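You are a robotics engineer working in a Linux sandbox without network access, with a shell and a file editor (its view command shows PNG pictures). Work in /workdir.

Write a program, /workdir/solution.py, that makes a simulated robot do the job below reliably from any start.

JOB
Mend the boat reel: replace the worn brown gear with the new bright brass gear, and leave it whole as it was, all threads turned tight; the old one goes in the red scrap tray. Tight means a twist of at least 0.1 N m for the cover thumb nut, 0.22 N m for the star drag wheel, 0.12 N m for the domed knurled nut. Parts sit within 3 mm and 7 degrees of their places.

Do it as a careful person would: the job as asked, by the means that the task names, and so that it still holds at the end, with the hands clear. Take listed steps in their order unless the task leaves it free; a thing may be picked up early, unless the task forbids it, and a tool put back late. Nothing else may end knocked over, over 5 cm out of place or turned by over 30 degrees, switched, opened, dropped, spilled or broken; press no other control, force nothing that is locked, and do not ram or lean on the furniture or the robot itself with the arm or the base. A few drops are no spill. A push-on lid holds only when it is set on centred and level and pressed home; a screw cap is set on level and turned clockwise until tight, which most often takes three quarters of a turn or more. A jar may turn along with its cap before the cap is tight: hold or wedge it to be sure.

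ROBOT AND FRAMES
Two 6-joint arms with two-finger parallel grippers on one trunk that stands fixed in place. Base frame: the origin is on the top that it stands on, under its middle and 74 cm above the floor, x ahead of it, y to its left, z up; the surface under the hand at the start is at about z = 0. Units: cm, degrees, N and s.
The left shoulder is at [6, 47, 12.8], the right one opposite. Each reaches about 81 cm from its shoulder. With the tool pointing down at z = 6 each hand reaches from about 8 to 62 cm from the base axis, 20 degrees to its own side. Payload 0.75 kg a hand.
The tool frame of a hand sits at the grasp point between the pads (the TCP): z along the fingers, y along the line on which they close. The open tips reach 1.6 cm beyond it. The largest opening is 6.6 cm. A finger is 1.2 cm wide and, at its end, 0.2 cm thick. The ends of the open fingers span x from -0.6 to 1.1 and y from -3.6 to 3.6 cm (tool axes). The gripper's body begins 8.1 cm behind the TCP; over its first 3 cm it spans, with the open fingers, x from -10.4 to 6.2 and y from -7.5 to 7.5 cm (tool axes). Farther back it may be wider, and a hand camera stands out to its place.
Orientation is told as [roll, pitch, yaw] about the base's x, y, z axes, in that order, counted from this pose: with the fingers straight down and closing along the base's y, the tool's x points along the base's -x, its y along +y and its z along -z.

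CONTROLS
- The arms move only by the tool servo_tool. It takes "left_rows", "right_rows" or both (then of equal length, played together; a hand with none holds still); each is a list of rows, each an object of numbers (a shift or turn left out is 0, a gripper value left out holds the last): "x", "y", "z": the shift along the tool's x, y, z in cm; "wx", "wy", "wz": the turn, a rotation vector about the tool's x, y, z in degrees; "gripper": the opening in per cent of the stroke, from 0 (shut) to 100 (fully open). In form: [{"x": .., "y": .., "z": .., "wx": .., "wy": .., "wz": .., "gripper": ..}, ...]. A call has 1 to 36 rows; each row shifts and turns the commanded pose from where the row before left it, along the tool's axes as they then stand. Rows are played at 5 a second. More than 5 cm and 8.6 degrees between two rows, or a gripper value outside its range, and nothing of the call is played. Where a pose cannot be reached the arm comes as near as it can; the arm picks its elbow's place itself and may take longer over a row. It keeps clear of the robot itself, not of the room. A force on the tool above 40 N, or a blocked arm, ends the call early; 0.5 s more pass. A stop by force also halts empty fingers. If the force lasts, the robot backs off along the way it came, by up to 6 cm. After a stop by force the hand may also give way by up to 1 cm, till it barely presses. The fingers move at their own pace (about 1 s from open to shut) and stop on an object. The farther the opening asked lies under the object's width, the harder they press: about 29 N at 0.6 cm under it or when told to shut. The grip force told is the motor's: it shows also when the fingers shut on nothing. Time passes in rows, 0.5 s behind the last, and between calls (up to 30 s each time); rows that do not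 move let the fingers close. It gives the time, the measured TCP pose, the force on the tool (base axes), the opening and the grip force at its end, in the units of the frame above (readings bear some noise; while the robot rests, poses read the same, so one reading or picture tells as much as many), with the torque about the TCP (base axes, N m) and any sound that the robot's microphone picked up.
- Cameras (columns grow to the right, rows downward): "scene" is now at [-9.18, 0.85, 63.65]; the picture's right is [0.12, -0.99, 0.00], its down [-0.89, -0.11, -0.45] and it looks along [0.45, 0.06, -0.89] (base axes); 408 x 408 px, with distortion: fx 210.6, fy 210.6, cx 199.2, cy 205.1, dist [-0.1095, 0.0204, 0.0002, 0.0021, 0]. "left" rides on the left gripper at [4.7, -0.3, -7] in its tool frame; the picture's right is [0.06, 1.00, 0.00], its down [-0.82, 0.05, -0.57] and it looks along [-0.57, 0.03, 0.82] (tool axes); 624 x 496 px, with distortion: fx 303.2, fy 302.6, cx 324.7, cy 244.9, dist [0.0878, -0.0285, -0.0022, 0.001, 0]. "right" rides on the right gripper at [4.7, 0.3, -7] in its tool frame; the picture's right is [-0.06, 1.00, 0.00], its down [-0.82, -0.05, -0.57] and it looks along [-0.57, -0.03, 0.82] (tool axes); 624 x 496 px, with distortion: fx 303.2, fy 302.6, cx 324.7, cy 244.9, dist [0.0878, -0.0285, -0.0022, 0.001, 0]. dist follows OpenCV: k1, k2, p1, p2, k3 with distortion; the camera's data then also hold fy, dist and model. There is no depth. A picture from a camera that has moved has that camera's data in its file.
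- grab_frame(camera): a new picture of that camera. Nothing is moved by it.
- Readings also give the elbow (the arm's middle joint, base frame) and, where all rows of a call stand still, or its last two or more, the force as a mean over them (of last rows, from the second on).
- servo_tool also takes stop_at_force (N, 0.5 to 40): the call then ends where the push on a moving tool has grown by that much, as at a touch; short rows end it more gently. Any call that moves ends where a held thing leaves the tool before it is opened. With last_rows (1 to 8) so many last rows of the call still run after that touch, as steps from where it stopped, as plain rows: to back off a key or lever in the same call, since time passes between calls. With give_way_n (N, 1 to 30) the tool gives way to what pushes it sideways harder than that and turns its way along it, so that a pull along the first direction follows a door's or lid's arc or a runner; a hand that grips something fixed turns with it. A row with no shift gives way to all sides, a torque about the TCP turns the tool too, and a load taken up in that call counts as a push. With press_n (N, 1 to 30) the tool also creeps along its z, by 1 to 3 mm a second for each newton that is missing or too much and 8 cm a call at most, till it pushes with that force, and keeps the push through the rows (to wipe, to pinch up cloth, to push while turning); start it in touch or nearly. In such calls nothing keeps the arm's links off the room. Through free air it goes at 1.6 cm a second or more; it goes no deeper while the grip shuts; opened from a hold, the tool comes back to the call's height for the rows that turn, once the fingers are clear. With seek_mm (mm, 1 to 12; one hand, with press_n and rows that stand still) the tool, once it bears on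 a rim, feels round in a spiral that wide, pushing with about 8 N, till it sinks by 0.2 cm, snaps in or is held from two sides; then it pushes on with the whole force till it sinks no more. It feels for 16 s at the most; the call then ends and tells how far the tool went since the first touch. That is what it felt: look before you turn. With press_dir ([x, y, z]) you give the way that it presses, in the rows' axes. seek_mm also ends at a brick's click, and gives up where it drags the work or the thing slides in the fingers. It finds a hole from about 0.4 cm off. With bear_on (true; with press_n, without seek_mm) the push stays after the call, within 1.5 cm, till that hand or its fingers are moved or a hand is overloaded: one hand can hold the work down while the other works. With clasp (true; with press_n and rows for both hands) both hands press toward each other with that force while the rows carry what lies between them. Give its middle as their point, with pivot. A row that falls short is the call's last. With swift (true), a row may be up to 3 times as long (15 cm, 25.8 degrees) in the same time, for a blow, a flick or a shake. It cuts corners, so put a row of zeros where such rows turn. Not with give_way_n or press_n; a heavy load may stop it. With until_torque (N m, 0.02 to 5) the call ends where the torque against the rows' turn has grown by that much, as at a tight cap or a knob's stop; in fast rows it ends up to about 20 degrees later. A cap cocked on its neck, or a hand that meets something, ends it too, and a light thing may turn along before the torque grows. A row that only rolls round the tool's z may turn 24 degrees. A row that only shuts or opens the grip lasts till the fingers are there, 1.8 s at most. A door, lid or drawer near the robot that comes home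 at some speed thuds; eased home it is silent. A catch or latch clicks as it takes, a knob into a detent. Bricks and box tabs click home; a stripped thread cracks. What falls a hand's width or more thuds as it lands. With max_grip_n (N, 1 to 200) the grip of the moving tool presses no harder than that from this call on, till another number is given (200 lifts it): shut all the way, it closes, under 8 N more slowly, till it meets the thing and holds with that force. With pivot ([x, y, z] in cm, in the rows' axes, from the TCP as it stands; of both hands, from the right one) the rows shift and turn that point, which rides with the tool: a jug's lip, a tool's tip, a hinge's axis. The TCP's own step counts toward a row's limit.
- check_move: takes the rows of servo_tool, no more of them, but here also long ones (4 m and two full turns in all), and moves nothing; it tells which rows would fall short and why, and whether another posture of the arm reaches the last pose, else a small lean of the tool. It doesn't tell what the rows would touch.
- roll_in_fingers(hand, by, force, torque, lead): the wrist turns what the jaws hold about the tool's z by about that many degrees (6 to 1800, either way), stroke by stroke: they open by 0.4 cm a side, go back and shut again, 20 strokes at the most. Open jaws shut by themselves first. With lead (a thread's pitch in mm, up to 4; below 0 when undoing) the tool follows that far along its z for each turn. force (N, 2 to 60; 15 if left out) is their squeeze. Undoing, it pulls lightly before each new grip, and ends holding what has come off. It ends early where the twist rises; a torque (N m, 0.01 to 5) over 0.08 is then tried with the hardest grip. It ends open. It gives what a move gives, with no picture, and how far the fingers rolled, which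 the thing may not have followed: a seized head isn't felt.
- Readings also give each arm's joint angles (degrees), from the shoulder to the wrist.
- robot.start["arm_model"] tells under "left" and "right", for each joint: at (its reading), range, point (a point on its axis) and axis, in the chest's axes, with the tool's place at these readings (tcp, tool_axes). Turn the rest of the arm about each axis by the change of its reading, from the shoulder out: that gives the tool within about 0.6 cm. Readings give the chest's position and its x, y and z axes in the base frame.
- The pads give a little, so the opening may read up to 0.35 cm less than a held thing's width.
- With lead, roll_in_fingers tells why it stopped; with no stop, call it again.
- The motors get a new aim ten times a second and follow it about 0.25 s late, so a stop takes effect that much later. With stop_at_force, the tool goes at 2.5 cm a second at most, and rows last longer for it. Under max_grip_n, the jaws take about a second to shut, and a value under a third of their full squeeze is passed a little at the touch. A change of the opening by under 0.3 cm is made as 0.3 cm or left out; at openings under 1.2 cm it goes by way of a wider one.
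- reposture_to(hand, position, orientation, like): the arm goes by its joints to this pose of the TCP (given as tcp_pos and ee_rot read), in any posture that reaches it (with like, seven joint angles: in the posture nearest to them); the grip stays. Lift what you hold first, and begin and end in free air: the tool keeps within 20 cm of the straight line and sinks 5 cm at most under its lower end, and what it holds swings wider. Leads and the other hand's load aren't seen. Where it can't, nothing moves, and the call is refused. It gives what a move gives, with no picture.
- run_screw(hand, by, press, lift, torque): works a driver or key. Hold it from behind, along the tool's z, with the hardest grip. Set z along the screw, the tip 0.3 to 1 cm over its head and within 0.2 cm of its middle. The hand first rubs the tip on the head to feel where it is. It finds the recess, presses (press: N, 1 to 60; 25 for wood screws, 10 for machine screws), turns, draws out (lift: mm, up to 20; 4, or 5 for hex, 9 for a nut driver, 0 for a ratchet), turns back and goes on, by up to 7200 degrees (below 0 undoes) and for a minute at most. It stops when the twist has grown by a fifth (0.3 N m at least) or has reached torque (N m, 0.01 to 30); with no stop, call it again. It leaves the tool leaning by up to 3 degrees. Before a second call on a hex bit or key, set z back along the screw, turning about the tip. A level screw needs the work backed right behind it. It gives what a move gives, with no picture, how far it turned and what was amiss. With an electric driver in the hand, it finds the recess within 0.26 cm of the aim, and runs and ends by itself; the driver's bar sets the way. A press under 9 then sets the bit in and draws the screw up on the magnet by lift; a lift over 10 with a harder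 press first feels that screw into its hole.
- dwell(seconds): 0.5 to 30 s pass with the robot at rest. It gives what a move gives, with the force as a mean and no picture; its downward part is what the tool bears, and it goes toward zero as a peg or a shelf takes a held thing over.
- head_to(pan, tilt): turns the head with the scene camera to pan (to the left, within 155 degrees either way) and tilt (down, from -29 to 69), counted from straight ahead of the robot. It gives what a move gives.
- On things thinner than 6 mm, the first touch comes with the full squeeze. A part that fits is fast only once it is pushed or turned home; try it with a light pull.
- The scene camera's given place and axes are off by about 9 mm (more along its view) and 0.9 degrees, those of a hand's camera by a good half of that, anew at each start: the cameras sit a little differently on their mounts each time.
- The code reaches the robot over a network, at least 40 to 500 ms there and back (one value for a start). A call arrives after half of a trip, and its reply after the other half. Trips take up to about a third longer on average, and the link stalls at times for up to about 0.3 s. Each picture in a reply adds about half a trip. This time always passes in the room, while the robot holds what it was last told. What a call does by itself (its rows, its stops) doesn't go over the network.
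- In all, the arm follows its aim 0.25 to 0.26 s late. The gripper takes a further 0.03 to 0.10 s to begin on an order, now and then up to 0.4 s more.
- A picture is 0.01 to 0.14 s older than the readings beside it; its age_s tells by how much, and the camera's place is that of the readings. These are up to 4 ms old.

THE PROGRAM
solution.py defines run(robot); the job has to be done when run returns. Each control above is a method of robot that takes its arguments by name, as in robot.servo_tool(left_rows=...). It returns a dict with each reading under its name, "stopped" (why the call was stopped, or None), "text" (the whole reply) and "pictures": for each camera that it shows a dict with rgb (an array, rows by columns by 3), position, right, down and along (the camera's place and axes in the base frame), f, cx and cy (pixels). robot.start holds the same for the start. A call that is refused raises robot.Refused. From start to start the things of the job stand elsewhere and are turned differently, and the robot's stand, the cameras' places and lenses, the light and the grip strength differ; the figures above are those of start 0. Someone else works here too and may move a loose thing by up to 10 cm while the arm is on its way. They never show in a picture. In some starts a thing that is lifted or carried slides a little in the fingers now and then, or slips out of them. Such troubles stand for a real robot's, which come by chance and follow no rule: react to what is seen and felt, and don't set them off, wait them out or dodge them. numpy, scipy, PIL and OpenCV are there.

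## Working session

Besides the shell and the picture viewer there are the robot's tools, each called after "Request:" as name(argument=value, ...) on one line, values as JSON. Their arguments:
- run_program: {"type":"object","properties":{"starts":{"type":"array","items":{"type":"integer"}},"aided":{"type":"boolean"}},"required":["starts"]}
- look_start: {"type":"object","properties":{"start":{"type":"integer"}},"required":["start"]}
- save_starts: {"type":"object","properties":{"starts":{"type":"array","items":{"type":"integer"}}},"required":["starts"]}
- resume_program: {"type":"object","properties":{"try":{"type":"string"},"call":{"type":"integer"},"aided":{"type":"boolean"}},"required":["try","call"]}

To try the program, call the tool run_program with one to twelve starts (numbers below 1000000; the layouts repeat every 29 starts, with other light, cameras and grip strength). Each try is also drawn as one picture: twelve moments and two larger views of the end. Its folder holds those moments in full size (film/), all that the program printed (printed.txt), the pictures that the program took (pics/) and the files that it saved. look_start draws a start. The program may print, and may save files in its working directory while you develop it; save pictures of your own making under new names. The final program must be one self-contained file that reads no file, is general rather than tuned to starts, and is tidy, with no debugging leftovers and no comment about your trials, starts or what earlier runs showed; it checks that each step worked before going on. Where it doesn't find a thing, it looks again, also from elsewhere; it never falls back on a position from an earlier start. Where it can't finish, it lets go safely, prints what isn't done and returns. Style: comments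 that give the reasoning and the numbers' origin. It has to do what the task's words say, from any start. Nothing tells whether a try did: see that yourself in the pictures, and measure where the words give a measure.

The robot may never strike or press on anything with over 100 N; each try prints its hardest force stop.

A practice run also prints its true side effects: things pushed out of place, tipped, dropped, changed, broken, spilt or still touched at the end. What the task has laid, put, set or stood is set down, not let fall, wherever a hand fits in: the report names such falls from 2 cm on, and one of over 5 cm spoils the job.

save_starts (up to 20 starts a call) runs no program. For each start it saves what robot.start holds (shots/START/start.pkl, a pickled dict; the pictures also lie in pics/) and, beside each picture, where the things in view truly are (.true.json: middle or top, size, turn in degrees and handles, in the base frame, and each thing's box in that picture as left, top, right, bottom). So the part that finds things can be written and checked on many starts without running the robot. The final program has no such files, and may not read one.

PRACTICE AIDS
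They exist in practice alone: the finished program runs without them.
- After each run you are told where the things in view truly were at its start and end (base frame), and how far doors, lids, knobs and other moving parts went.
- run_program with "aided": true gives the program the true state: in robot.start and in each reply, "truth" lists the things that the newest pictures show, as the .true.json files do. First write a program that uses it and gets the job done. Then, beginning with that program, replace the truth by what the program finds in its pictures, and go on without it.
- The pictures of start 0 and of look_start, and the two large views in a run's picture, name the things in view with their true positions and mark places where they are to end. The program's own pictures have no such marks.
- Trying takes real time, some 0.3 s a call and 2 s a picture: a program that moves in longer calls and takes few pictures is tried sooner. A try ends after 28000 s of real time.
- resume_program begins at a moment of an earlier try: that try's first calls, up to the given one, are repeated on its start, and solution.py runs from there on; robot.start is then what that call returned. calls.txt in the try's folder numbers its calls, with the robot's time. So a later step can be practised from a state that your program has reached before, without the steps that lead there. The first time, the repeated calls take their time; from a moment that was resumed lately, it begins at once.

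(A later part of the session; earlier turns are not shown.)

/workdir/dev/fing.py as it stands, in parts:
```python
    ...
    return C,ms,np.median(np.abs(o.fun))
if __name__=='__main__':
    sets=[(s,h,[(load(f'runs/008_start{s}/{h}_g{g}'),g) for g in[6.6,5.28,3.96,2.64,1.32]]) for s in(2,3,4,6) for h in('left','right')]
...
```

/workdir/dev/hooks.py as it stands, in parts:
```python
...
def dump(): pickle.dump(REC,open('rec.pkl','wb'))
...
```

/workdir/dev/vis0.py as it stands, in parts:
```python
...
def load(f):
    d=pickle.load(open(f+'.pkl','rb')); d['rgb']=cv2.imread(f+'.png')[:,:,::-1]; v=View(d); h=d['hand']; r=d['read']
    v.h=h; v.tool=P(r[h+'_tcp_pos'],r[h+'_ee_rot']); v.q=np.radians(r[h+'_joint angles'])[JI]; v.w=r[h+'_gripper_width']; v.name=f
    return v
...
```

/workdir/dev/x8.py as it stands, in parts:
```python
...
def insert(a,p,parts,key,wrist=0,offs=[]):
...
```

Request:
run_program(starts=[5001,5002,5003,5004,5005,5006,5007,5008,5009,5010,5011,5012])

```text
start 5001: the program ran to its end; ended at 1839 s after 1250 calls; force stops 0; side effects: none; picture: runs/090_start5001/film.png
truly, at the start (base frame, cm): bright brass gear middle [11.2, -15.6, 0.8], turned 178.0 degrees; gear case cover middle [22.0, 1.0, 9.9], turned -90.0 degrees; twin knob handle middle [22.0, -0.3, 15.6], turned -90.0 degrees; cover thumb nut middle [24.1, 3.8, 11.3], turned -90.0 degrees; cover thumb nut middle [19.9, 3.8, 11.3], turned -90.0 degrees; star drag wheel middle [22.0, -0.5, 13.2], turned -90.0 degrees; domed knurled nut middle [22.0, -0.3, 15.3], turned -90.0 degrees; red scrap tray top [21.3, 18.0, 0.4], turned -90.0 degrees; red scrap tray middle [21.3, 18.0, 1.1], turned -90.0 degrees; yellow parts board middle [26.2,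 -21.0, 0.9], turned -90.0 degrees; surf reel spool middle [30.8, 38.8, 3.0], turned -90.0 degrees; leaflet middle [54.5, -7.5, 13.3], turned -85.0 degrees; clutch hood middle [20.3, 38.5, 1.7], turned -90.0 degrees; white parts board middle [27.2, 45.0, 0.8], turned -90.0 degrees; roller clutch middle [19.8, 46.2, 1.6], turned -90.0 degrees; surf reel rotor middle [30.6, 50.5, 3.7], turned -90.0 degrees
truly, at the end (base frame, cm): gear case cover middle [22.1, 0.9, 9.9], turned -90.0 degrees; white spacer sleeve middle [22.0, -0.3, 11.5], turned -87.0 degrees; twin knob handle middle [22.0, -0.3, 15.6], turned -90.0 degrees; cover thumb nut middle [24.1, 3.8, 11.3], turned 120.0 degrees; cover thumb nut middle [19.9, 3.8, 11.3], turned -7.0 degrees; star drag wheel middle [22.1, -0.1, 13.2], turned 59.0 degrees; domed knurled nut middle [22.0, -0.3, 15.3], turned 84.0 degrees; worn brown gear middle [21.6, 17.9, 1.2], turned -110.0 degrees; red scrap tray top [21.3, 18.0, 0.4], turned -90.0 degrees; surf reel spool middle [30.8, 38.8, 3.0], turned -90.0 degrees; surf reel rotor middle [30.6, 50.5, 3.7], turned -90.0 degrees; clutch hood middle [20.3, 38.5, 1.7], turned -90.0 degrees; white parts board middle [27.2, 45.0, 0.8], turned -90.0 degrees; roller clutch middle [19.8, 46.2, 1.6], turned -90.0 degrees; pinion bearing middle [19.8, 52.8, 1.6], turned -90.0 degrees; yellow parts board middle [26.2, -21.0, 0.9], turned -90.0 degrees

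start 5002: the program ran to its end; ended at 1999 s after 1266 calls; force stops 0; side effects: none; picture: runs/090_start5002/film.png
truly, at the start (base frame, cm): bright brass gear middle [33.6, -16.8, 1.2], turned -46.0 degrees; gear case cover middle [27.0, -9.0, 9.9], turned -90.0 degrees; white spacer sleeve middle [27.0, -10.3, 11.5], turned -90.0 degrees; twin knob handle middle [27.0, -10.3, 15.6], turned -90.0 degrees; cover thumb nut middle [29.1, -6.2, 11.3], turned -90.0 degrees; cover thumb nut middle [24.9, -6.2, 11.3], turned -90.0 degrees; star drag wheel middle [27.0, -10.5, 13.2], turned -90.0 degrees; domed knurled nut middle [27.0, -10.3, 15.3], turned -90.0 degrees; red scrap tray top [26.3, 8.0, 0.4], turned -90.0 degrees; surf reel rotor middle [35.6, 40.5, 3.7], turned -90.0 degrees; pinion bearing middle [24.8, 42.8, 1.6], turned -90.0 degrees; roller clutch middle [24.8, 36.2, 1.6], turned -90.0 degrees; yellow parts board middle [31.2, -31.0, 0.9], turned -90.0 degrees; white parts board middle [32.2, 35.0, 0.8], turned -90.0 degrees; surf reel spool middle [35.8, 28.8, 3.0], turned -90.0 degrees; clutch hood middle [25.3, 28.5, 1.7], turned -90.0 degrees
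truly, at the end (base frame, cm): gear case cover middle [27.0, -9.1, 9.9], turned -90.0 degrees; twin knob handle middle [27.0, -10.3, 15.6], turned -90.0 degrees; cover thumb nut middle [24.9, -6.2, 11.3], turned 107.0 degrees; star drag wheel middle [27.0, -10.1, 13.2], turned 87.0 degrees; domed knurled nut middle [27.0, -10.3, 15.3], turned 38.0 degrees; worn brown gear middle [25.3, 8.3, 1.2], turned -66.0 degrees; red scrap tray top [26.4, 7.9, 0.4], turned -90.0 degrees; surf reel rotor middle [35.6, 40.5, 3.7], turned -90.0 degrees; pinion bearing middle [24.8, 42.8, 1.6], turned -90.0 degrees; roller clutch middle [24.8, 36.2, 1.6], turned -90.0 degrees; surf reel spool middle [35.8, 28.8, 3.0], turned -90.0 degrees; white parts board middle [32.2, 35.0, 0.8], turned -90.0 degrees; clutch hood middle [25.3, 28.5, 1.7], turned -90.0 degrees; yellow parts board middle [31.2, -31.0, 0.9], turned -90.0 degrees; leaflet middle [60.7, 54.0, 13.3], turned -90.0 degrees; leaflet middle [58.3, -20.1, 13.3], turned -82.0 degrees

start 5003: the program ran to its end; ended at 2200 s after 1271 calls; force stops 0; side effects: none; picture: runs/090_start5003/film.png
truly, at the start (base frame, cm): bright brass gear middle [16.4, -18.9, 1.6], turned 155.0 degrees; gear case cover middle [22.0, 1.0, 9.9], turned -90.0 degrees; twin knob handle middle [22.0, -0.3, 15.6], turned -90.0 degrees; cover thumb nut middle [24.1, 3.8, 11.3], turned -90.0 degrees; cover thumb nut middle [19.9, 3.8, 11.3], turned -90.0 degrees; star drag wheel middle [22.0, -0.5, 13.2], turned -90.0 degrees; domed knurled nut middle [22.0, -0.3, 15.3], turned -90.0 degrees; red scrap tray top [21.3, 18.0, 0.4], turned -90.0 degrees; red scrap tray middle [21.3, 18.0, 1.1], turned -90.0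 degrees; yellow parts board middle [20.3, -23.1, 0.9], turned -78.0 degrees; leaflet middle [52.8, 3.1, 13.3], turned -82.0 degrees; surf reel spool middle [30.8, 38.8, 3.0], turned -90.0 degrees; clutch hood middle [20.3, 38.5, 1.7], turned -90.0 degrees; white parts board middle [27.2, 45.0, 0.8], turned -90.0 degrees
truly, at the end (base frame, cm): gear case cover middle [22.0, 0.9, 9.9], turned -90.0 degrees; white spacer sleeve middle [22.0, -0.3, 11.5], turned -87.0 degrees; twin knob handle middle [22.0, -0.3, 15.6], turned -91.0 degrees; cover thumb nut middle [24.1, 3.8, 11.3], turned 91.0 degrees; cover thumb nut middle [19.9, 3.8, 11.3], turned -105.0 degrees; star drag wheel middle [22.2, -0.2, 13.2], turned 42.0 degrees; domed knurled nut middle [22.0, -0.3, 15.3], turned 45.0 degrees; worn brown gear middle [21.1, 17.7, 1.2], turned -67.0 degrees; red scrap tray top [21.3, 18.0, 0.4], turned -90.0 degrees; surf reel spool middle [30.8, 38.8, 3.0], turned -90.0 degrees; surf reel rotor middle [30.6, 50.5, 3.7], turned -90.0 degrees; clutch hood middle [20.3, 38.5, 1.7], turned -90.0 degrees; white parts board middle [27.2, 45.0, 0.8], turned -90.0 degrees; roller clutch middle [19.8, 46.2, 1.6], turned -90.0 degrees; pinion bearing middle [19.8, 52.8, 1.6], turned -90.0 degrees; yellow parts board middle [20.3, -23.1, 0.9], turned -78.0 degrees

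start 5004: the program ran to its end; ended at 1759 s after 1281 calls; force stops 0; side effects: none; picture: runs/090_start5004/film.png
truly, at the start (base frame, cm): bright brass gear middle [22.3, -19.6, 1.6], turned -105.0 degrees; gear case cover middle [27.0, 6.0, 9.9], turned -90.0 degrees; twin knob handle middle [27.0, 4.7, 15.6], turned -90.0 degrees; cover thumb nut middle [29.1, 8.8, 11.3], turned -90.0 degrees; cover thumb nut middle [24.9, 8.8, 11.3], turned -90.0 degrees; star drag wheel middle [27.0, 4.5, 13.2], turned -90.0 degrees; domed knurled nut middle [27.0, 4.7, 15.3], turned -90.0 degrees; red scrap tray top [26.3, 23.0, 0.4], turned -90.0 degrees; red scrap tray middle [26.3, 23.0, 1.1], turned -90.0 degrees; leaflet middle [58.0, 6.8, 13.3], turned -97.0 degrees; yellow parts board middle [26.9, -19.9, 0.9], turned -100.0 degrees; clutch hood middle [25.3, 43.5, 1.7], turned -90.0 degrees; surf reel spool middle [35.8, 43.8, 3.0], turned -90.0 degrees
truly, at the end (base frame, cm): gear case cover middle [26.9, 6.0, 9.9], turned -90.0 degrees; twin knob handle middle [27.0, 4.7, 15.6], turned -87.0 degrees; cover thumb nut middle [29.1, 8.8, 11.3], turned 56.0 degrees; cover thumb nut middle [24.9, 8.8, 11.3], turned 7.0 degrees; star drag wheel middle [26.9, 4.9, 13.2], turned 131.0 degrees; domed knurled nut middle [27.0, 4.7, 15.3], turned -11.0 degrees; worn brown gear middle [25.4, 23.1, 1.2], turned -108.0 degrees; red scrap tray top [26.3, 23.0, 0.4], turned -90.0 degrees; surf reel spool middle [35.8, 43.8, 3.0], turned -90.0 degrees; clutch hood middle [25.3, 43.5, 1.7], turned -90.0 degrees; roller clutch middle [24.8, 51.2, 1.6], turned -90.0 degrees; white parts board middle [32.2, 50.0, 0.8], turned -90.0 degrees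; surf reel rotor middle [35.6, 55.5, 3.7], turned -90.0 degrees; pinion bearing middle [24.8, 57.8, 1.6], turned -90.0 degrees; red scrap tray middle [26.3, 23.0, 1.1], turned -90.0 degrees; yellow parts board middle [26.9, -19.9, 0.9], turned -100.0 degrees

start 5005: the program ran to its end; ended at 2042 s after 1335 calls; force stops 0; side effects: none; picture: runs/090_start5005/film.png
truly, at the start (base frame, cm): bright brass gear middle [34.7, -9.1, 1.2], turned 20.0 degrees; gear case cover middle [27.0, 1.0, 9.9], turned -90.0 degrees; twin knob handle middle [27.0, -0.3, 15.6], turned -90.0 degrees; cover thumb nut middle [29.1, 3.8, 11.3], turned -90.0 degrees; cover thumb nut middle [24.9, 3.8, 11.3], turned -90.0 degrees; star drag wheel middle [27.0, -0.5, 13.2], turned -90.0 degrees; domed knurled nut middle [27.0, -0.3, 15.3], turned -90.0 degrees; red scrap tray top [26.3, 18.0, 0.4], turned -90.0 degrees; red scrap tray middle [26.3, 18.0, 1.1], turned -90.0 degrees; yellow parts board middle [31.9, -23.8, 0.9], turned -83.0 degrees; clutch hood middle [25.3, 38.5, 1.7], turned -90.0 degrees; surf reel spool middle [35.8, 38.8, 3.0], turned -90.0 degrees; leaflet middle [58.2, -4.2, 13.3], turned -81.0 degrees
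truly, at the end (base frame, cm): gear case cover middle [27.0, 0.9, 9.9], turned -90.0 degrees; twin knob handle middle [27.0, -0.3, 15.6], turned -91.0 degrees; cover thumb nut middle [29.1, 3.8, 11.3], turned 92.0 degrees; cover thumb nut middle [24.9, 3.8, 11.3], turned 39.0 degrees; star drag wheel middle [26.8, -0.4, 13.2], turned -156.0 degrees; domed knurled nut middle [27.0, -0.3, 15.3], turned 145.0 degrees; worn brown gear middle [26.0, 18.2, 1.2], turned -65.0 degrees; red scrap tray top [26.2, 18.1, 0.4], turned -90.0 degrees; surf reel spool middle [35.8, 38.8, 3.0], turned -90.0 degrees; clutch hood middle [25.3, 38.6, 1.7], turned -90.0 degrees; roller clutch middle [24.8, 46.3, 1.6], turned -90.0 degrees; surf reel rotor middle [35.6, 50.5, 3.7], turned -90.0 degrees; white parts board middle [32.2, 45.1, 0.8], turned -90.0 degrees; pinion bearing middle [24.9, 52.9, 1.6], turned -90.0 degrees; yellow parts board middle [31.9, -23.8, 0.9], turned -83.0 degrees; red scrap tray middle [26.2, 18.1, 1.1], turned -90.0 degrees

start 5006: the program ran to its end; ended at 2213 s after 1284 calls; force stops 0; side effects: none; picture: runs/090_start5006/film.png
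truly, at the start (base frame, cm): bright brass gear middle [9.4, -23.6, 0.8], turned -130.0 degrees; gear case cover middle [27.0, -4.0, 9.9], turned -90.0 degrees; white spacer sleeve middle [27.0, -5.3, 11.5], turned -90.0 degrees; twin knob handle middle [27.0, -5.3, 15.6], turned -90.0 degrees; cover thumb nut middle [29.1, -1.2, 11.3], turned -90.0 degrees; cover thumb nut middle [24.9, -1.2, 11.3], turned -90.0 degrees; star drag wheel middle [27.0, -5.5, 13.2], turned -90.0 degrees; domed knurled nut middle [27.0, -5.3, 15.3], turned -90.0 degrees; red scrap tray top [26.3, 13.0, 0.4], turned -90.0 degrees; red scrap tray middle [26.3, 13.0, 1.1], turned -90.0 degrees; yellow parts board middle [31.2, -26.0, 0.9], turned -90.0 degrees; leaflet middle [59.1, -3.6, 13.3], turned -91.0 degrees; surf reel spool middle [35.8, 33.8, 3.0], turned -90.0 degrees; clutch hood middle [25.3, 33.5, 1.7], turned -90.0 degrees
truly, at the end (base frame, cm): gear case cover middle [27.0, -4.1, 9.9], turned -90.0 degrees; twin knob handle middle [27.0, -5.3, 15.6], turned -90.0 degrees; cover thumb nut middle [24.9, -1.2, 11.3], turned 38.0 degrees; star drag wheel middle [27.0, -5.1, 13.2], turned 84.0 degrees; domed knurled nut middle [27.0, -5.3, 15.3], turned 40.0 degrees; worn brown gear middle [26.4, 13.0, 1.2], turned -35.0 degrees; red scrap tray top [26.3, 13.0, 0.4], turned -90.0 degrees; surf reel spool middle [35.8, 33.8, 3.0], turned -90.0 degrees; surf reel rotor middle [35.6, 45.5, 3.7], turned -90.0 degrees; roller clutch middle [24.8, 41.2, 1.6], turned -90.0 degrees; clutch hood middle [25.3, 33.5, 1.7], turned -90.0 degrees; pinion bearing middle [24.8, 47.8, 1.6], turned -90.0 degrees; white parts board middle [32.2, 40.0, 0.8], turned -90.0 degrees; yellow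 parts board middle [31.2, -26.0, 0.9], turned -90.0 degrees; red scrap tray middle [26.3, 13.0, 1.1], turned -90.0 degrees; leaflet middle [60.7, 59.0, 13.3], turned -90.0 degrees

start 5007: the program ran to its end; ended at 1810 s after 1197 calls; force stops 0; side effects: none; picture: runs/090_start5007/film.png
truly, at the start (base frame, cm): bright brass gear middle [15.6, -15.4, 1.6], turned 45.0 degrees; gear case cover middle [22.0, 1.0, 9.9], turned -90.0 degrees; twin knob handle middle [22.0, -0.3, 15.6], turned -90.0 degrees; cover thumb nut middle [24.1, 3.8, 11.3], turned -90.0 degrees; cover thumb nut middle [19.9, 3.8, 11.3], turned -90.0 degrees; star drag wheel middle [22.0, -0.5, 13.2], turned -90.0 degrees; domed knurled nut middle [22.0, -0.3, 15.3], turned -90.0 degrees; red scrap tray top [21.3, 18.0, 0.4], turned -90.0 degrees; red scrap tray middle [21.3, 18.0, 1.1], turned -90.0 degrees; leaflet middle [51.2, 3.5, 13.3], turned -73.0 degrees; yellow parts board middle [16.7, -22.5, 0.9], turned -116.0 degrees; surf reel spool middle [30.8, 38.8, 3.0], turned -90.0 degrees; clutch hood middle [20.3, 38.5, 1.7], turned -90.0 degrees; white parts board middle [27.2, 45.0, 0.8], turned -90.0 degrees; roller clutch middle [19.8, 46.2, 1.6], turned -90.0 degrees; surf reel rotor middle [30.6, 50.5, 3.7], turned -90.0 degrees
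truly, at the end (base frame, cm): gear case cover middle [22.0, 0.9, 9.9], turned -90.0 degrees; twin knob handle middle [22.0, -0.3, 15.6], turned -89.0 degrees; cover thumb nut middle [24.1, 3.8, 11.3], turned 120.0 degrees; cover thumb nut middle [19.9, 3.8, 11.3], turned 23.0 degrees; star drag wheel middle [22.1, -0.1, 13.2], turned 59.0 degrees; domed knurled nut middle [22.0, -0.3, 15.3], turned 21.0 degrees; worn brown gear middle [20.9, 18.1, 1.2], turned -82.0 degrees; red scrap tray top [21.3, 18.0, 0.4], turned -90.0 degrees; surf reel spool middle [30.8, 38.8, 3.0], turned -90.0 degrees; clutch hood middle [20.3, 38.5, 1.7], turned -90.0 degrees; surf reel rotor middle [30.6, 50.5, 3.7], turned -90.0 degrees; white parts board middle [27.2, 45.0, 0.8], turned -90.0 degrees; roller clutch middle [19.8, 46.2, 1.6], turned -90.0 degrees; pinion bearing middle [19.8, 52.8, 1.6], turned -90.0 degrees; yellow parts board middle [16.7, -22.5, 0.9], turned -116.0 degrees; red scrap tray middle [21.3, 18.0, 1.1], turned -90.0 degrees

start 5008: the program ran to its end; ended at 1903 s after 1253 calls; force stops 0; side effects: none; picture: runs/090_start5008/film.png
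truly, at the start (base frame, cm): bright brass gear middle [22.4, -15.9, 1.6], turned -24.0 degrees; gear case cover middle [22.0, -4.0, 9.9], turned -90.0 degrees; twin knob handle middle [22.0, -5.3, 15.6], turned -90.0 degrees; cover thumb nut middle [24.1, -1.2, 11.3], turned -90.0 degrees; cover thumb nut middle [19.9, -1.2, 11.3], turned -90.0 degrees; star drag wheel middle [22.0, -5.5, 13.2], turned -90.0 degrees; domed knurled nut middle [22.0, -5.3, 15.3], turned -90.0 degrees; red scrap tray top [21.3, 13.0, 0.4], turned -90.0 degrees; red scrap tray middle [21.3, 13.0, 1.1], turned -90.0 degrees; yellow parts board middle [24.7, -28.1, 0.9], turned -75.0 degrees; leaflet middle [56.2, -12.9, 13.3], turned -92.0 degrees; surf reel spool middle [30.8, 33.8, 3.0], turned -90.0 degrees; clutch hood middle [20.3, 33.5, 1.7], turned -90.0 degrees; white parts board middle [27.2, 40.0, 0.8], turned -90.0 degrees
truly, at the end (base frame, cm): gear case cover middle [22.0, -4.1, 9.9], turned -90.0 degrees; twin knob handle middle [22.0, -5.3, 15.6], turned -90.0 degrees; cover thumb nut middle [19.9, -1.2, 11.3], turned 69.0 degrees; star drag wheel middle [22.2, -5.1, 13.2], turned 45.0 degrees; domed knurled nut middle [22.0, -5.3, 15.3], turned -79.0 degrees; worn brown gear middle [20.9, 12.6, 1.2], turned -48.0 degrees; red scrap tray top [21.3, 13.0, 0.4], turned -90.0 degrees; surf reel spool middle [30.8, 33.8, 3.0], turned -90.0 degrees; surf reel rotor middle [30.6, 45.5, 3.7], turned -90.0 degrees; white parts board middle [27.2, 40.0, 0.8], turned -90.0 degrees; roller clutch middle [19.8, 41.2, 1.6], turned -90.0 degrees; clutch hood middle [20.3, 33.5, 1.7], turned -90.0 degrees; pinion bearing middle [19.8, 47.8, 1.6], turned -90.0 degrees; yellow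 parts board middle [24.7, -28.1, 0.9], turned -75.0 degrees; leaflet middle [55.7, 59.0, 13.3], turned -90.0 degrees; red scrap tray middle [21.3, 13.0, 1.1], turned -90.0 degrees

start 5009: the program ran to its end; ended at 1870 s after 1257 calls; force stops 0; side effects: none; picture: runs/090_start5009/film.png
truly, at the start (base frame, cm): bright brass gear middle [33.6, -14.4, 1.2], turned -25.0 degrees; gear case cover middle [27.0, -4.0, 9.9], turned -90.0 degrees; twin knob handle middle [27.0, -5.3, 15.6], turned -90.0 degrees; cover thumb nut middle [29.1, -1.2, 11.3], turned -90.0 degrees; cover thumb nut middle [24.9, -1.2, 11.3], turned -90.0 degrees; star drag wheel middle [27.0, -5.5, 13.2], turned -90.0 degrees; domed knurled nut middle [27.0, -5.3, 15.3], turned -90.0 degrees; red scrap tray top [26.3, 13.0, 0.4], turned -90.0 degrees; red scrap tray middle [26.3, 13.0, 1.1], turned -90.0 degrees; yellow parts board middle [33.7, -29.2, 0.9], turned -107.0 degrees; clutch hood middle [25.3, 33.5, 1.7], turned -90.0 degrees; surf reel spool middle [35.8, 33.8, 3.0], turned -90.0 degrees; leaflet middle [60.7, -8.5, 13.3], turned -89.0 degrees; roller clutch middle [24.8, 41.2, 1.6], turned -90.0 degrees; white parts board middle [32.2, 40.0, 0.8], turned -90.0 degrees
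truly, at the end (base frame, cm): gear case cover middle [27.0, -4.0, 9.9], turned -90.0 degrees; twin knob handle middle [27.0, -5.3, 15.6], turned -89.0 degrees; cover thumb nut middle [29.1, -1.2, 11.3], turned 102.0 degrees; cover thumb nut middle [24.9, -1.2, 11.3], turned 105.0 degrees; star drag wheel middle [27.2, -5.4, 13.2], turned -13.0 degrees; domed knurled nut middle [27.0, -5.3, 15.3], turned 120.0 degrees; worn brown gear middle [26.1, 12.9, 1.2], turned 6.0 degrees; red scrap tray top [26.3, 13.0, 0.4], turned -90.0 degrees; surf reel spool middle [35.8, 33.8, 3.0], turned -90.0 degrees; surf reel rotor middle [35.6, 45.5, 3.7], turned -90.0 degrees; roller clutch middle [24.8, 41.2, 1.6], turned -90.0 degrees; clutch hood middle [25.3, 33.5, 1.7], turned -90.0 degrees; pinion bearing middle [24.8, 47.8, 1.6], turned -90.0 degrees; white parts board middle [32.2, 40.0, 0.8], turned -90.0 degrees; yellow parts board middle [33.7, -29.2, 0.9], turned -107.0 degrees; red scrap tray middle [26.3, 13.0, 1.1], turned -90.0 degrees

start 5010: the program ran to its end; ended at 2102 s after 1488 calls; force stops 0; side effects: none; picture: runs/090_start5010/film.png
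truly, at the start (base frame, cm): bright brass gear middle [28.9, -19.9, 1.6], turned -138.0 degrees; gear case cover middle [27.0, 1.0, 9.9], turned -90.0 degrees; white spacer sleeve middle [27.0, -0.3, 11.5], turned -90.0 degrees; twin knob handle middle [27.0, -0.3, 15.6], turned -90.0 degrees; cover thumb nut middle [29.1, 3.8, 11.3], turned -90.0 degrees; cover thumb nut middle [24.9, 3.8, 11.3], turned -90.0 degrees; star drag wheel middle [27.0, -0.5, 13.2], turned -90.0 degrees; domed knurled nut middle [27.0, -0.3, 15.3], turned -90.0 degrees; red scrap tray top [26.3, 18.0, 0.4], turned -90.0 degrees; red scrap tray middle [26.3, 18.0, 1.1], turned -90.0 degrees; yellow parts board middle [29.3, -22.7, 0.9], turned -97.0 degrees; leaflet middle [56.4, 10.4, 13.3], turned -88.0 degrees; clutch hood middle [25.3, 38.5, 1.7], turned -90.0 degrees; surf reel spool middle [35.8, 38.8, 3.0], turned -90.0 degrees
truly, at the end (base frame, cm): gear case cover middle [27.0, 0.9, 9.9], turned -90.0 degrees; twin knob handle middle [27.0, -0.3, 15.6], turned -92.0 degrees; cover thumb nut middle [29.1, 3.8, 11.3], turned 55.0 degrees; cover thumb nut middle [24.9, 3.8, 11.3], turned 8.0 degrees; star drag wheel middle [27.0, -0.5, 13.2], turned -80.0 degrees; domed knurled nut middle [27.0, -0.3, 15.3], turned -23.0 degrees; worn brown gear middle [25.8, 17.4, 1.2], turned -35.0 degrees; red scrap tray top [26.3, 18.0, 0.4], turned -90.0 degrees; surf reel spool middle [35.8, 38.8, 3.0], turned -90.0 degrees; clutch hood middle [25.3, 38.5, 1.7], turned -90.0 degrees; roller clutch middle [24.8, 46.2, 1.6], turned -90.0 degrees; surf reel rotor middle [35.6, 50.5, 3.7], turned -90.0 degrees; white parts board middle [32.2, 45.0, 0.8], turned -90.0 degrees; pinion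 bearing middle [24.8, 52.8, 1.6], turned -90.0 degrees; yellow parts board middle [29.3, -22.7, 0.9], turned -97.0 degrees; red scrap tray middle [26.3, 18.0, 1.1], turned -90.0 degrees

start 5011: the program ran to its end; ended at 2139 s after 1246 calls; force stops 0; side effects: none; picture: runs/090_start5011/film.png
truly, at the start (base frame, cm): bright brass gear middle [8.2, -22.9, 1.3], turned -166.0 degrees; gear case cover middle [22.0, 1.0, 9.9], turned -90.0 degrees; white spacer sleeve middle [22.0, -0.3, 11.5], turned -90.0 degrees; twin knob handle middle [22.0, -0.3, 15.6], turned -90.0 degrees; cover thumb nut middle [24.1, 3.8, 11.3], turned -90.0 degrees; cover thumb nut middle [19.9, 3.8, 11.3], turned -90.0 degrees; star drag wheel middle [22.0, -0.5, 13.2], turned -90.0 degrees; domed knurled nut middle [22.0, -0.3, 15.3], turned -90.0 degrees; red scrap tray top [21.3, 18.0, 0.4], turned -90.0 degrees; red scrap tray middle [21.3, 18.0, 1.1], turned -90.0 degrees; yellow parts board middle [19.2, -21.1, 0.9], turned -77.0 degrees; leaflet middle [55.0, 0.5, 13.3], turned -85.0 degrees; surf reel spool middle [30.8, 38.8, 3.0], turned -90.0 degrees; clutch hood middle [20.3, 38.5, 1.7], turned -90.0 degrees
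truly, at the end (base frame, cm): gear case cover middle [22.0, 0.9, 9.9], turned -90.0 degrees; twin knob handle middle [22.0, -0.3, 15.6], turned -92.0 degrees; cover thumb nut middle [24.1, 3.8, 11.3], turned 120.0 degrees; cover thumb nut middle [19.9, 3.8, 11.3], turned 19.0 degrees; star drag wheel middle [21.9, -0.1, 13.2], turned 118.0 degrees; domed knurled nut middle [22.0, -0.3, 15.3], turned 51.0 degrees; worn brown gear middle [20.7, 17.7, 1.2], turned -8.0 degrees; red scrap tray top [21.3, 18.0, 0.4], turned -90.0 degrees; surf reel spool middle [30.8, 38.8, 3.0], turned -90.0 degrees; surf reel rotor middle [30.6, 50.5, 3.7], turned -90.0 degrees; clutch hood middle [20.3, 38.5, 1.7], turned -90.0 degrees; white parts board middle [27.2, 45.0, 0.8], turned -90.0 degrees; roller clutch middle [19.8, 46.2, 1.6], turned -90.0 degrees; pinion bearing middle [19.8, 52.8, 1.6], turned -90.0 degrees; yellow parts board middle [19.2, -21.1, 0.9], turned -77.0 degrees; red scrap tray middle [21.3, 18.0, 1.1], turned -90.0 degrees

start 5012: the program ran to its end; ended at 1861 s after 1297 calls; force stops 0; side effects: none; picture: runs/090_start5012/film.png
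truly, at the start (base frame, cm): bright brass gear middle [25.4, -21.7, 1.6], turned 88.0 degrees; gear case cover middle [27.0, -4.0, 9.9], turned -90.0 degrees; twin knob handle middle [27.0, -5.3, 15.6], turned -90.0 degrees; cover thumb nut middle [29.1, -1.2, 11.3], turned -90.0 degrees; cover thumb nut middle [24.9, -1.2, 11.3], turned -90.0 degrees; star drag wheel middle [27.0, -5.5, 13.2], turned -90.0 degrees; domed knurled nut middle [27.0, -5.3, 15.3], turned -90.0 degrees; red scrap tray top [26.3, 13.0, 0.4], turned -90.0 degrees; surf reel rotor middle [35.6, 45.5, 3.7], turned -90.0 degrees; pinion bearing middle [24.8, 47.8, 1.6], turned -90.0 degrees; roller clutch middle [24.8, 41.2, 1.6], turned -90.0 degrees; surf reel spool middle [35.8, 33.8, 3.0], turned -90.0 degrees; yellow parts board middle [28.2, -26.0, 0.9], turned -90.0 degrees; white parts board middle [32.2, 40.0, 0.8], turned -90.0 degrees; clutch hood middle [25.3, 33.5, 1.7], turned -90.0 degrees; leaflet middle [56.5, -20.4, 13.3], turned -86.0 degrees
truly, at the end (base frame, cm): gear case cover middle [27.0, -4.0, 9.9], turned -90.0 degrees; twin knob handle middle [27.0, -5.3, 15.6], turned -91.0 degrees; cover thumb nut middle [24.9, -1.2, 11.3], turned 6.0 degrees; star drag wheel middle [26.8, -5.4, 13.2], turned -157.0 degrees; domed knurled nut middle [27.0, -5.3, 15.3], turned 88.0 degrees; worn brown gear middle [26.0, 12.5, 1.2], turned -87.0 degrees; red scrap tray top [26.3, 13.0, 0.4], turned -90.0 degrees; surf reel spool middle [35.8, 33.8, 3.0], turned -90.0 degrees; surf reel rotor middle [35.6, 45.5, 3.7], turned -90.0 degrees; roller clutch middle [24.8, 41.2, 1.6], turned -90.0 degrees; clutch hood middle [25.3, 33.5, 1.7], turned -90.0 degrees; pinion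 bearing middle [24.8, 47.8, 1.6], turned -90.0 degrees; white parts board middle [32.2, 40.0, 0.8], turned -90.0 degrees; yellow parts board middle [28.2, -26.0, 0.9], turned -90.0 degrees; leaflet middle [56.5, -20.4, 13.3], turned -86.0 degrees; red scrap tray middle [26.3, 13.0, 1.1], turned -90.0 degrees
```

```bash
cd /workdir; cmp solution.py backup/final_090.py && echo same; wc -c runs/090_*/printed.txt | tail -13; ls runs/090_start5001; ls runs/090_start5001/pics | wc -l; cat runs/090_start5001/pics/$(ls runs/090_start5001/pics | grep json | tail -1) | head -c 700; echo; cut -d' ' -f4- runs/090_*/calls.txt | sort | uniq -c | sort -rn | head; cat dev/t_check.py | head -30; cat dev/covers.py | head -30
```

```text
same
0 runs/090_start5001/printed.txt
0 runs/090_start5002/printed.txt
0 runs/090_start5003/printed.txt
0 runs/090_start5004/printed.txt
0 runs/090_start5005/printed.txt
0 runs/090_start5006/printed.txt
0 runs/090_start5007/printed.txt
0 runs/090_start5008/printed.txt
0 runs/090_start5009/printed.txt
0 runs/090_start5010/printed.txt
0 runs/090_start5011/printed.txt
0 runs/090_start5012/printed.txt
0 total
calls.txt
film
film.png
pics
printed.txt
solution.py
222
{"position": [19.69, 3.81, 26.3], "right": [0.9228, 0.3836, -0.036], "down": [0.3253, -0.7255, 0.6064], "along": [0.2065, -0.5714, -0.7943], "f": 303.2, "cx": 324.7, "cy": 244.9, "fy": 302.6, "dist": [0.0878, -0.0285, -0.0022, 0.001, 0], "model": "radial", "age_s": 0.014}
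  13521 servo_tool
   1381 grab_frame
    477 check_move
     46 head_to
def run(robot):
    h=Hand(robot,'left')
    def rows_for(path):
        rows=[]; aim=h.aim
        for j in path:
            s=to_six(inv(h.forward(aim))@h.forward(j)); s[3:]=np.degrees(s[3:]); aim=j
            rows.append(dict(zip(("x","y","z","wx","wy","wz"),map(float,s))))
        return rows
    def chk(tag,g,full=False):
        p=h.path_to(*h.way_up(g)[::-1][:1],g,step=15,turn=30,roll=60); t=time.time()
        try: r=robot.check_move(left_rows=rows_for(p))
        except robot.Refused as e: print(tag,'REF',e); return
        w=apply(g,(0,0,-20))
        print(tag,len(p),'%.1fs'%(time.time()-t),h.reaches(g),'wr-sh %.0f wr-post %.0f'%(spacing(w,h.shoulder),spacing(w,0)),np.degrees(h.joints_for(g)).round(),r['text'][:200 if full else 130].replace('\n',' '), {k:v for k,v in r.items() if k!='text'} if full else '')
    chk('ok',h.down_at([20,20,2],0),True)
    chk('post',h.down_at([-4,0,2],0),True)
    for r in (7,9,11):
        for w in (0,90,160): chk(f'post r{r} w{w}',h.down_at([r,0,2],w))
    for r in (7,9):
        for w in (0,160): chk(f'post y{r} w{w}',h.down_at([0,r,2],w))
    for d in (20,26,32):
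        for w,s in ((0,45),(0,-45),(90,45),(120,45),(120,-45)): chk(f'sh d{d} w{w} s{s}',pitched(h.down_at([6+d*.5,47-d*.866,2],w),s))
import sys,glob,re
for run in sorted(glob.glob('runs/0[4-9]*_start*')+glob.glob('runs/1*_start*')):
    try: L=open(run+'/log.txt').read()
    except: continue
    if len(sys.argv)>1 and run[5:8] not in sys.argv[1:]: continue
    m=re.search(r'STEP mount cover\n(.*?)CHECKPOINT',L,re.S)
    if not m: continue
    s=m.group(1)
    print(run[5:].ljust(15),L.split()[2][:5],'inh',re.findall(r'inhand p\d+ cover (\S+)',s)[:4],'reel',re.findall(r'reel p\d+ (\S+)',s)[:4],'caught',s.count('caught'),'low',[re.sub(r' +',' ',x) for x in re.findall(r'lowered cover \[(.*?)\]',s)][:3])
```

View /workdir/runs/090_start5010/film.png

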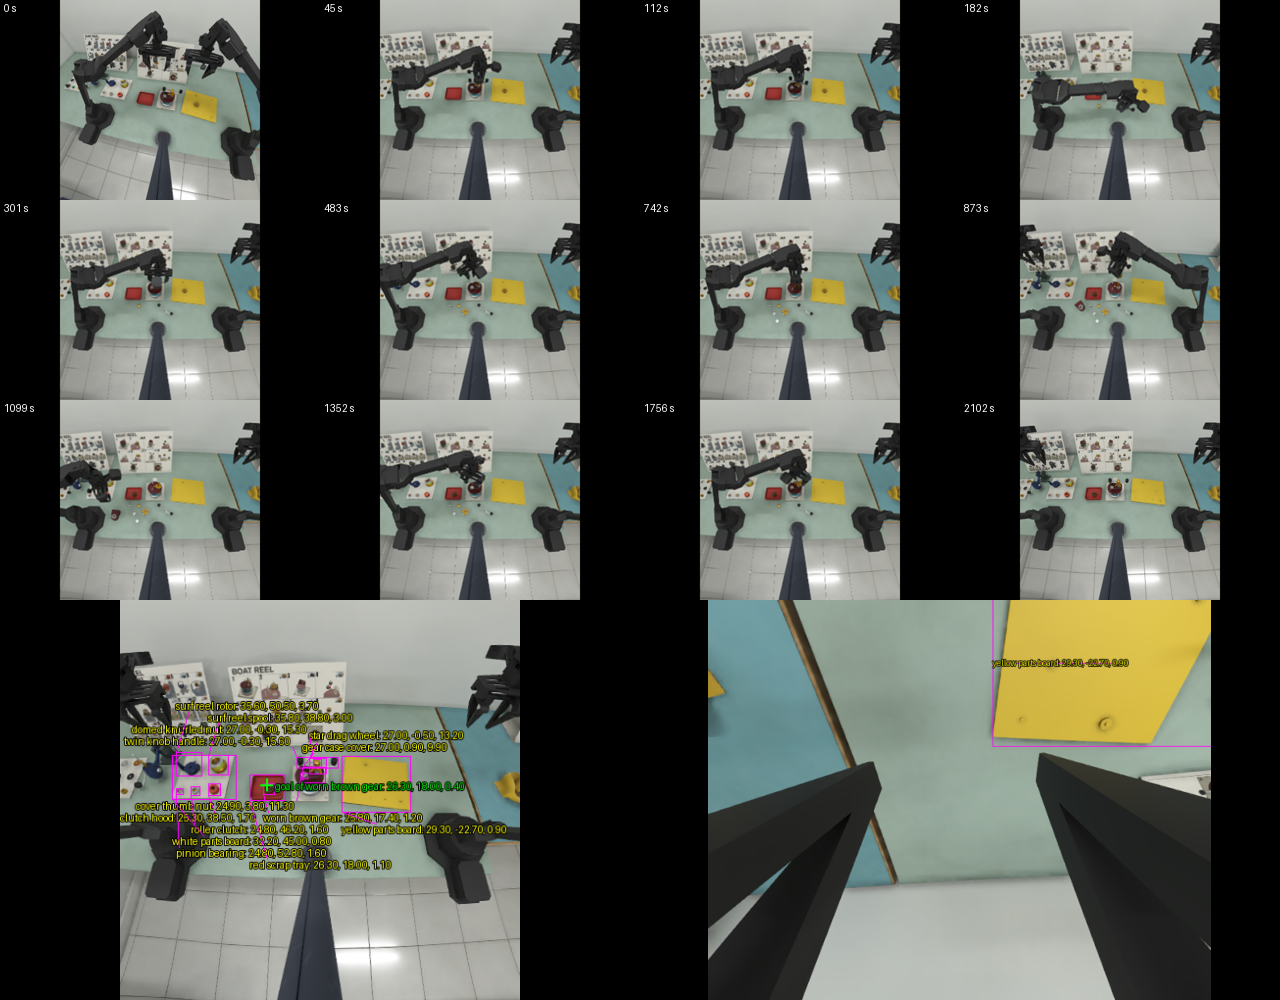

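```bash
cd /workdir && cat > dev/seq.py <<'E'
import sys,glob,json,numpy as np,itertools,pickle
REEL={5001:(22,-.3),5002:(27,-10.3),5003:(22,-.3),5004:(27,4.7),5005:(27,-.3),5006:(27,-5.3),5007:(22,-.3),5008:(22,-5.3),5009:(27,-5.3),5010:(27,-.3),5011:(22,-.3),5012:(27,-5.3)}
OUT={}
for s,c in REEL.items():
    L=[]
    for f in sorted(glob.glob(f'runs/090_start{s}/pics/*.json'),key=lambda f:int(f.split('/')[-1].split('_')[0]))[3:]:
        d=json.load(open(f)); side=f.split('_')[-1][0]
        if side=='s': L.append(('S',f)); continue
        tcp=np.array(d['position'])+8.42*np.array(d['along'])
        near=np.hypot(*(tcp[:2]-c-[0,1.5]))<6
        k='R' if near and tcp[2]>12 else 'H' if tcp[2]>17.5 else 'b'
        L.append((k,f))
    G=[(k,[f for _,f in g]) for k,g in itertools.groupby(L,key=lambda x:x[0])]
    OUT[s]=G; print(s,' '.join(f'{k}{len(g)}' for k,g in G))
pickle.dump(OUT,open('dev/seq.pkl','wb'))
E
python3 dev/seq.py
```

```text
5001 S1 H5 R2 H1 R2 b2 R1 b2 R7 b2 R1 b2 R1 b2 R1 b2 R1 b2 S1 R1 b2 S1 H6 R1 H1 R1 b2 R3 b2 R4 b2 R4 b2 R6 b2 R3 b2 R11 b2 R3 b2 R6 b1
5002 S1 H6 R1 H1 R2 b2 R1 b2 R6 b2 R1 b2 R1 b2 R1 b2 R1 b2 S1 R1 b2 H9 b4 S3 H1 b6 R3 b2 R4 b2 R4 b2 R6 b2 R3 b2 R11 b2 R3 b2 R5 b1
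5003 S1 H5 R2 H1 R2 b2 R1 b2 R7 b2 R1 b2 R1 b2 R1 b2 R1 b2 S1 R1 b2 S1 H6 R1 H1 R1 b2 R3 b2 R4 b2 R4 b2 R6 b2 R3 b2 R13 b2 R3 b2 R6 b1
5004 S1 H5 R2 H1 R2 b2 R1 b2 R7 b2 R1 b2 R1 b2 R1 b2 R1 b2 S1 R1 b2 S2 H6 R1 H1 R1 b6 R3 b2 R4 b2 R4 b2 R6 b2 R3 b2 R11 b2 R3 b2 R6 b1
5005 S1 H5 R2 H1 R2 H3 S1 b10 R1 b2 R7 b2 R1 b2 R1 b2 R1 b2 R1 b2 S1 R1 b2 S3 H6 R1 H1 R1 b7 R3 b2 R4 b2 R4 b2 R6 b2 R3 b2 R11 b2 R3 b2 R5 b1
5006 S1 H6 R1 H1 R2 b2 R1 b2 R6 b2 R1 b2 R1 b2 R1 b2 R1 b2 S1 R1 b2 H5 R2 H1 R1 b4 S1 b2 R3 b2 R4 b2 R4 b2 R6 b2 R3 b2 R11 b2 R3 b2 R4 b2 R5 b1
5007 S1 H6 R1 H1 R2 b2 R1 b2 R7 b2 R1 b2 R1 b2 R1 b2 R1 b2 S1 R1 b2 S1 H6 R1 H1 R1 b2 R3 b2 R4 b2 R4 b2 R6 b2 R3 b2 R11 b2 R3 b2 R5 b1
5008 S1 H6 R1 H1 R2 b2 R1 b2 R7 b2 R1 b2 R1 b2 R1 b2 R1 b2 S1 R1 b2 H5 R2 H1 R1 b4 S1 b2 R3 b2 R4 b2 R4 b2 R6 b2 R3 b2 R12 b2 R3 b2 R5 b1
5009 S1 H6 R1 H1 R2 b2 R1 b2 R6 b2 R1 b2 R1 b2 R1 b2 R1 b2 S1 R1 b2 H6 R1 H1 R1 b2 H2 b4 S3 H1 b2 R3 b2 R4 b2 R4 b2 R6 b2 R3 b2 R11 b2 R3 b2 R5 b1
5010 S1 H5 R2 H1 R2 b2 R1 b2 R9 b2 R1 b2 R1 b2 R1 b2 R1 b2 S1 R1 b2 S1 H6 R1 H1 R1 b2 R4 b2 R4 b4 H1 b6 R4 b2 R4 b2 R6 b2 R3 b2 R10 b2 R4 b2 R5 b1
5011 S1 H5 R2 H1 R2 b2 R1 b2 R7 b2 R1 b2 R1 b2 R1 b2 R1 b2 S1 R1 b2 S1 H6 R1 H1 R1 b2 R3 b2 R4 b2 R4 b2 R6 b2 R3 b2 H1 b2 R11 b2 R3 b2 R5 b1
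5012 S1 H6 R1 H1 R2 b2 R1 b2 R7 b2 R1 b2 R1 b2 R1 b2 R1 b2 S1 R1 b2 H5 R2 H1 R1 b4 S3 b2 R3 b2 H1 b2 R4 b2 R4 b2 R6 b2 R3 b2 R12 b2 H1 b2 R3 b2 R5 b1
```

```bash
cd /workdir && cat > dev/sheet.py <<'E'
import pickle,cv2,numpy as np
O=pickle.load(open('dev/seq.pkl','rb'))
def sheet(name,items,cols,scale):
    T=[]
    for tag,f in items:
        im=cv2.imread(f.replace('.json','.png')); im=cv2.resize(im,(int(624*scale),int(496*scale)),interpolation=cv2.INTER_AREA)
        cv2.putText(im,tag,(4,im.shape[0]-6),0,.5,(0,255,255),1); T.append(im)
    while len(T)%cols: T.append(T[0]*0)
    cv2.imwrite(name,np.vstack([np.hstack(T[i:i+cols]) for i in range(0,len(T),cols)]))
if __name__=='__main__':
    A=[];B=[]
    for s,G in O.items():
        R=[(i,g) for i,(k,g) in enumerate(G) if k=='R']
        star=max(R[12:],key=lambda x:len(x[1]))[0]
        sleeve=[g for i,g in R if i<star][-1]
        lastS=max(i for i,(k,g) in enumerate(G) if k=='S')
        gear=[g for i,g in R if i>lastS and len(g)>=3][0]
        A.append((f'{s} gear',gear[-1])); B.append((f'{s} sleeve',sleeve[-1]))
    sheet('m.png',A+B,6,.52)
E
python3 dev/sheet.py
```

```text
(no output)
```

View /workdir/m.png

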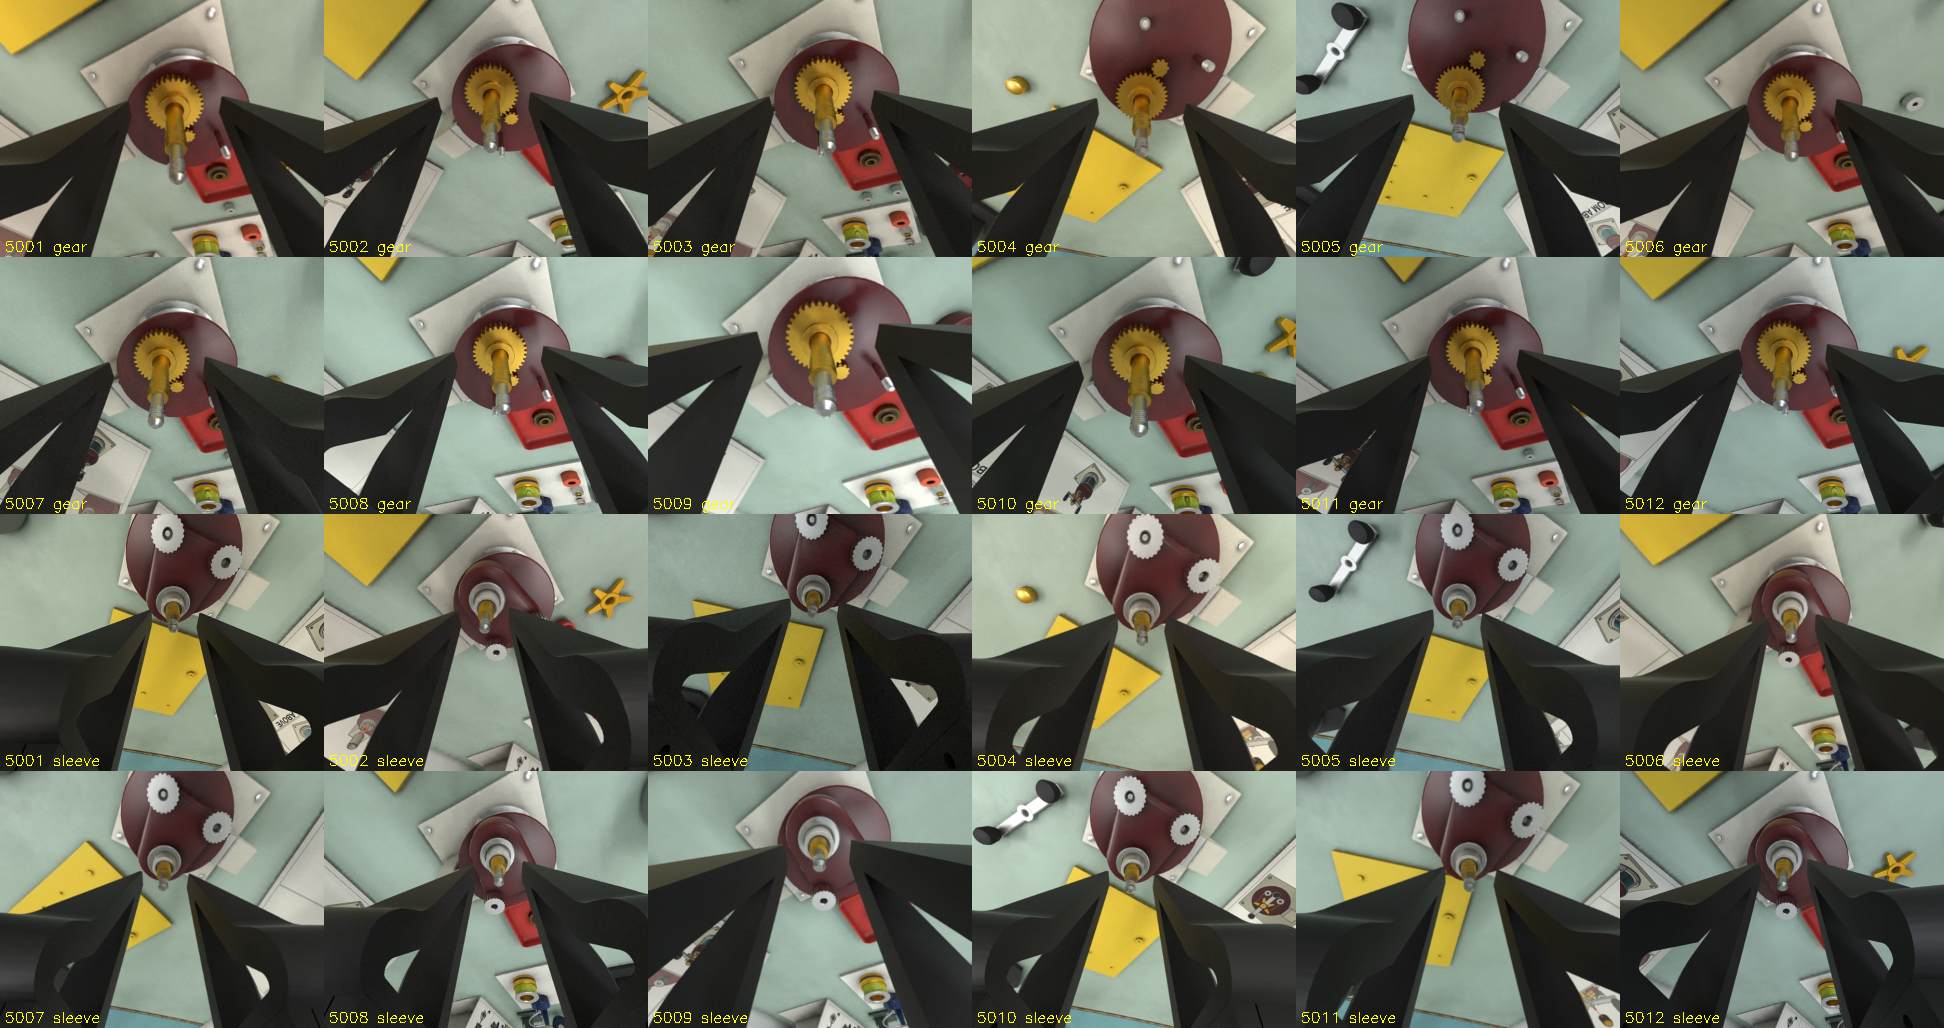

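```bash
cd /workdir && python3 - <<'E'
import sys; sys.path.insert(0,'dev')
from sheet import *
def find(s,pat):
    G=O[s]; names=[f'{k}{len(g)}' for k,g in G]; p=pat.split()
    i=[i for i in range(len(G)) if names[i:i+len(p)]==p][-1]
    return [(f"{s} {f.split('/')[-1][:5]}",f) for k,g in G[i:i+len(p)] if k!='S' for f in g]
A=[]
for s in (5002,5006,5008,5012): A+=find(s,'R6 b2 R3')[4:6]
A+=find(5011,'b2 H1 b2')[:4]
A+=find(5005,'R2 H3 S1 b10')[1:13]
A+=find(5009,'b2 H2 b4')[:6]
A+=find(5006,'R3 b2 R4 b2 R5')[5:11]
sheet('m.png',A,6,.52)
B=find(5010,'b4 H1 b6')[:9]+find(5012,'R3 b2 H1 b2 R4')[3:6]
B+=find(5012,'R12 b2 H1 b2')[12:16]+find(5002,'H1 b6')+find(5005,'b7')
sheet('m2.png',B,6,.52)
E
```

```text
(no output)
```

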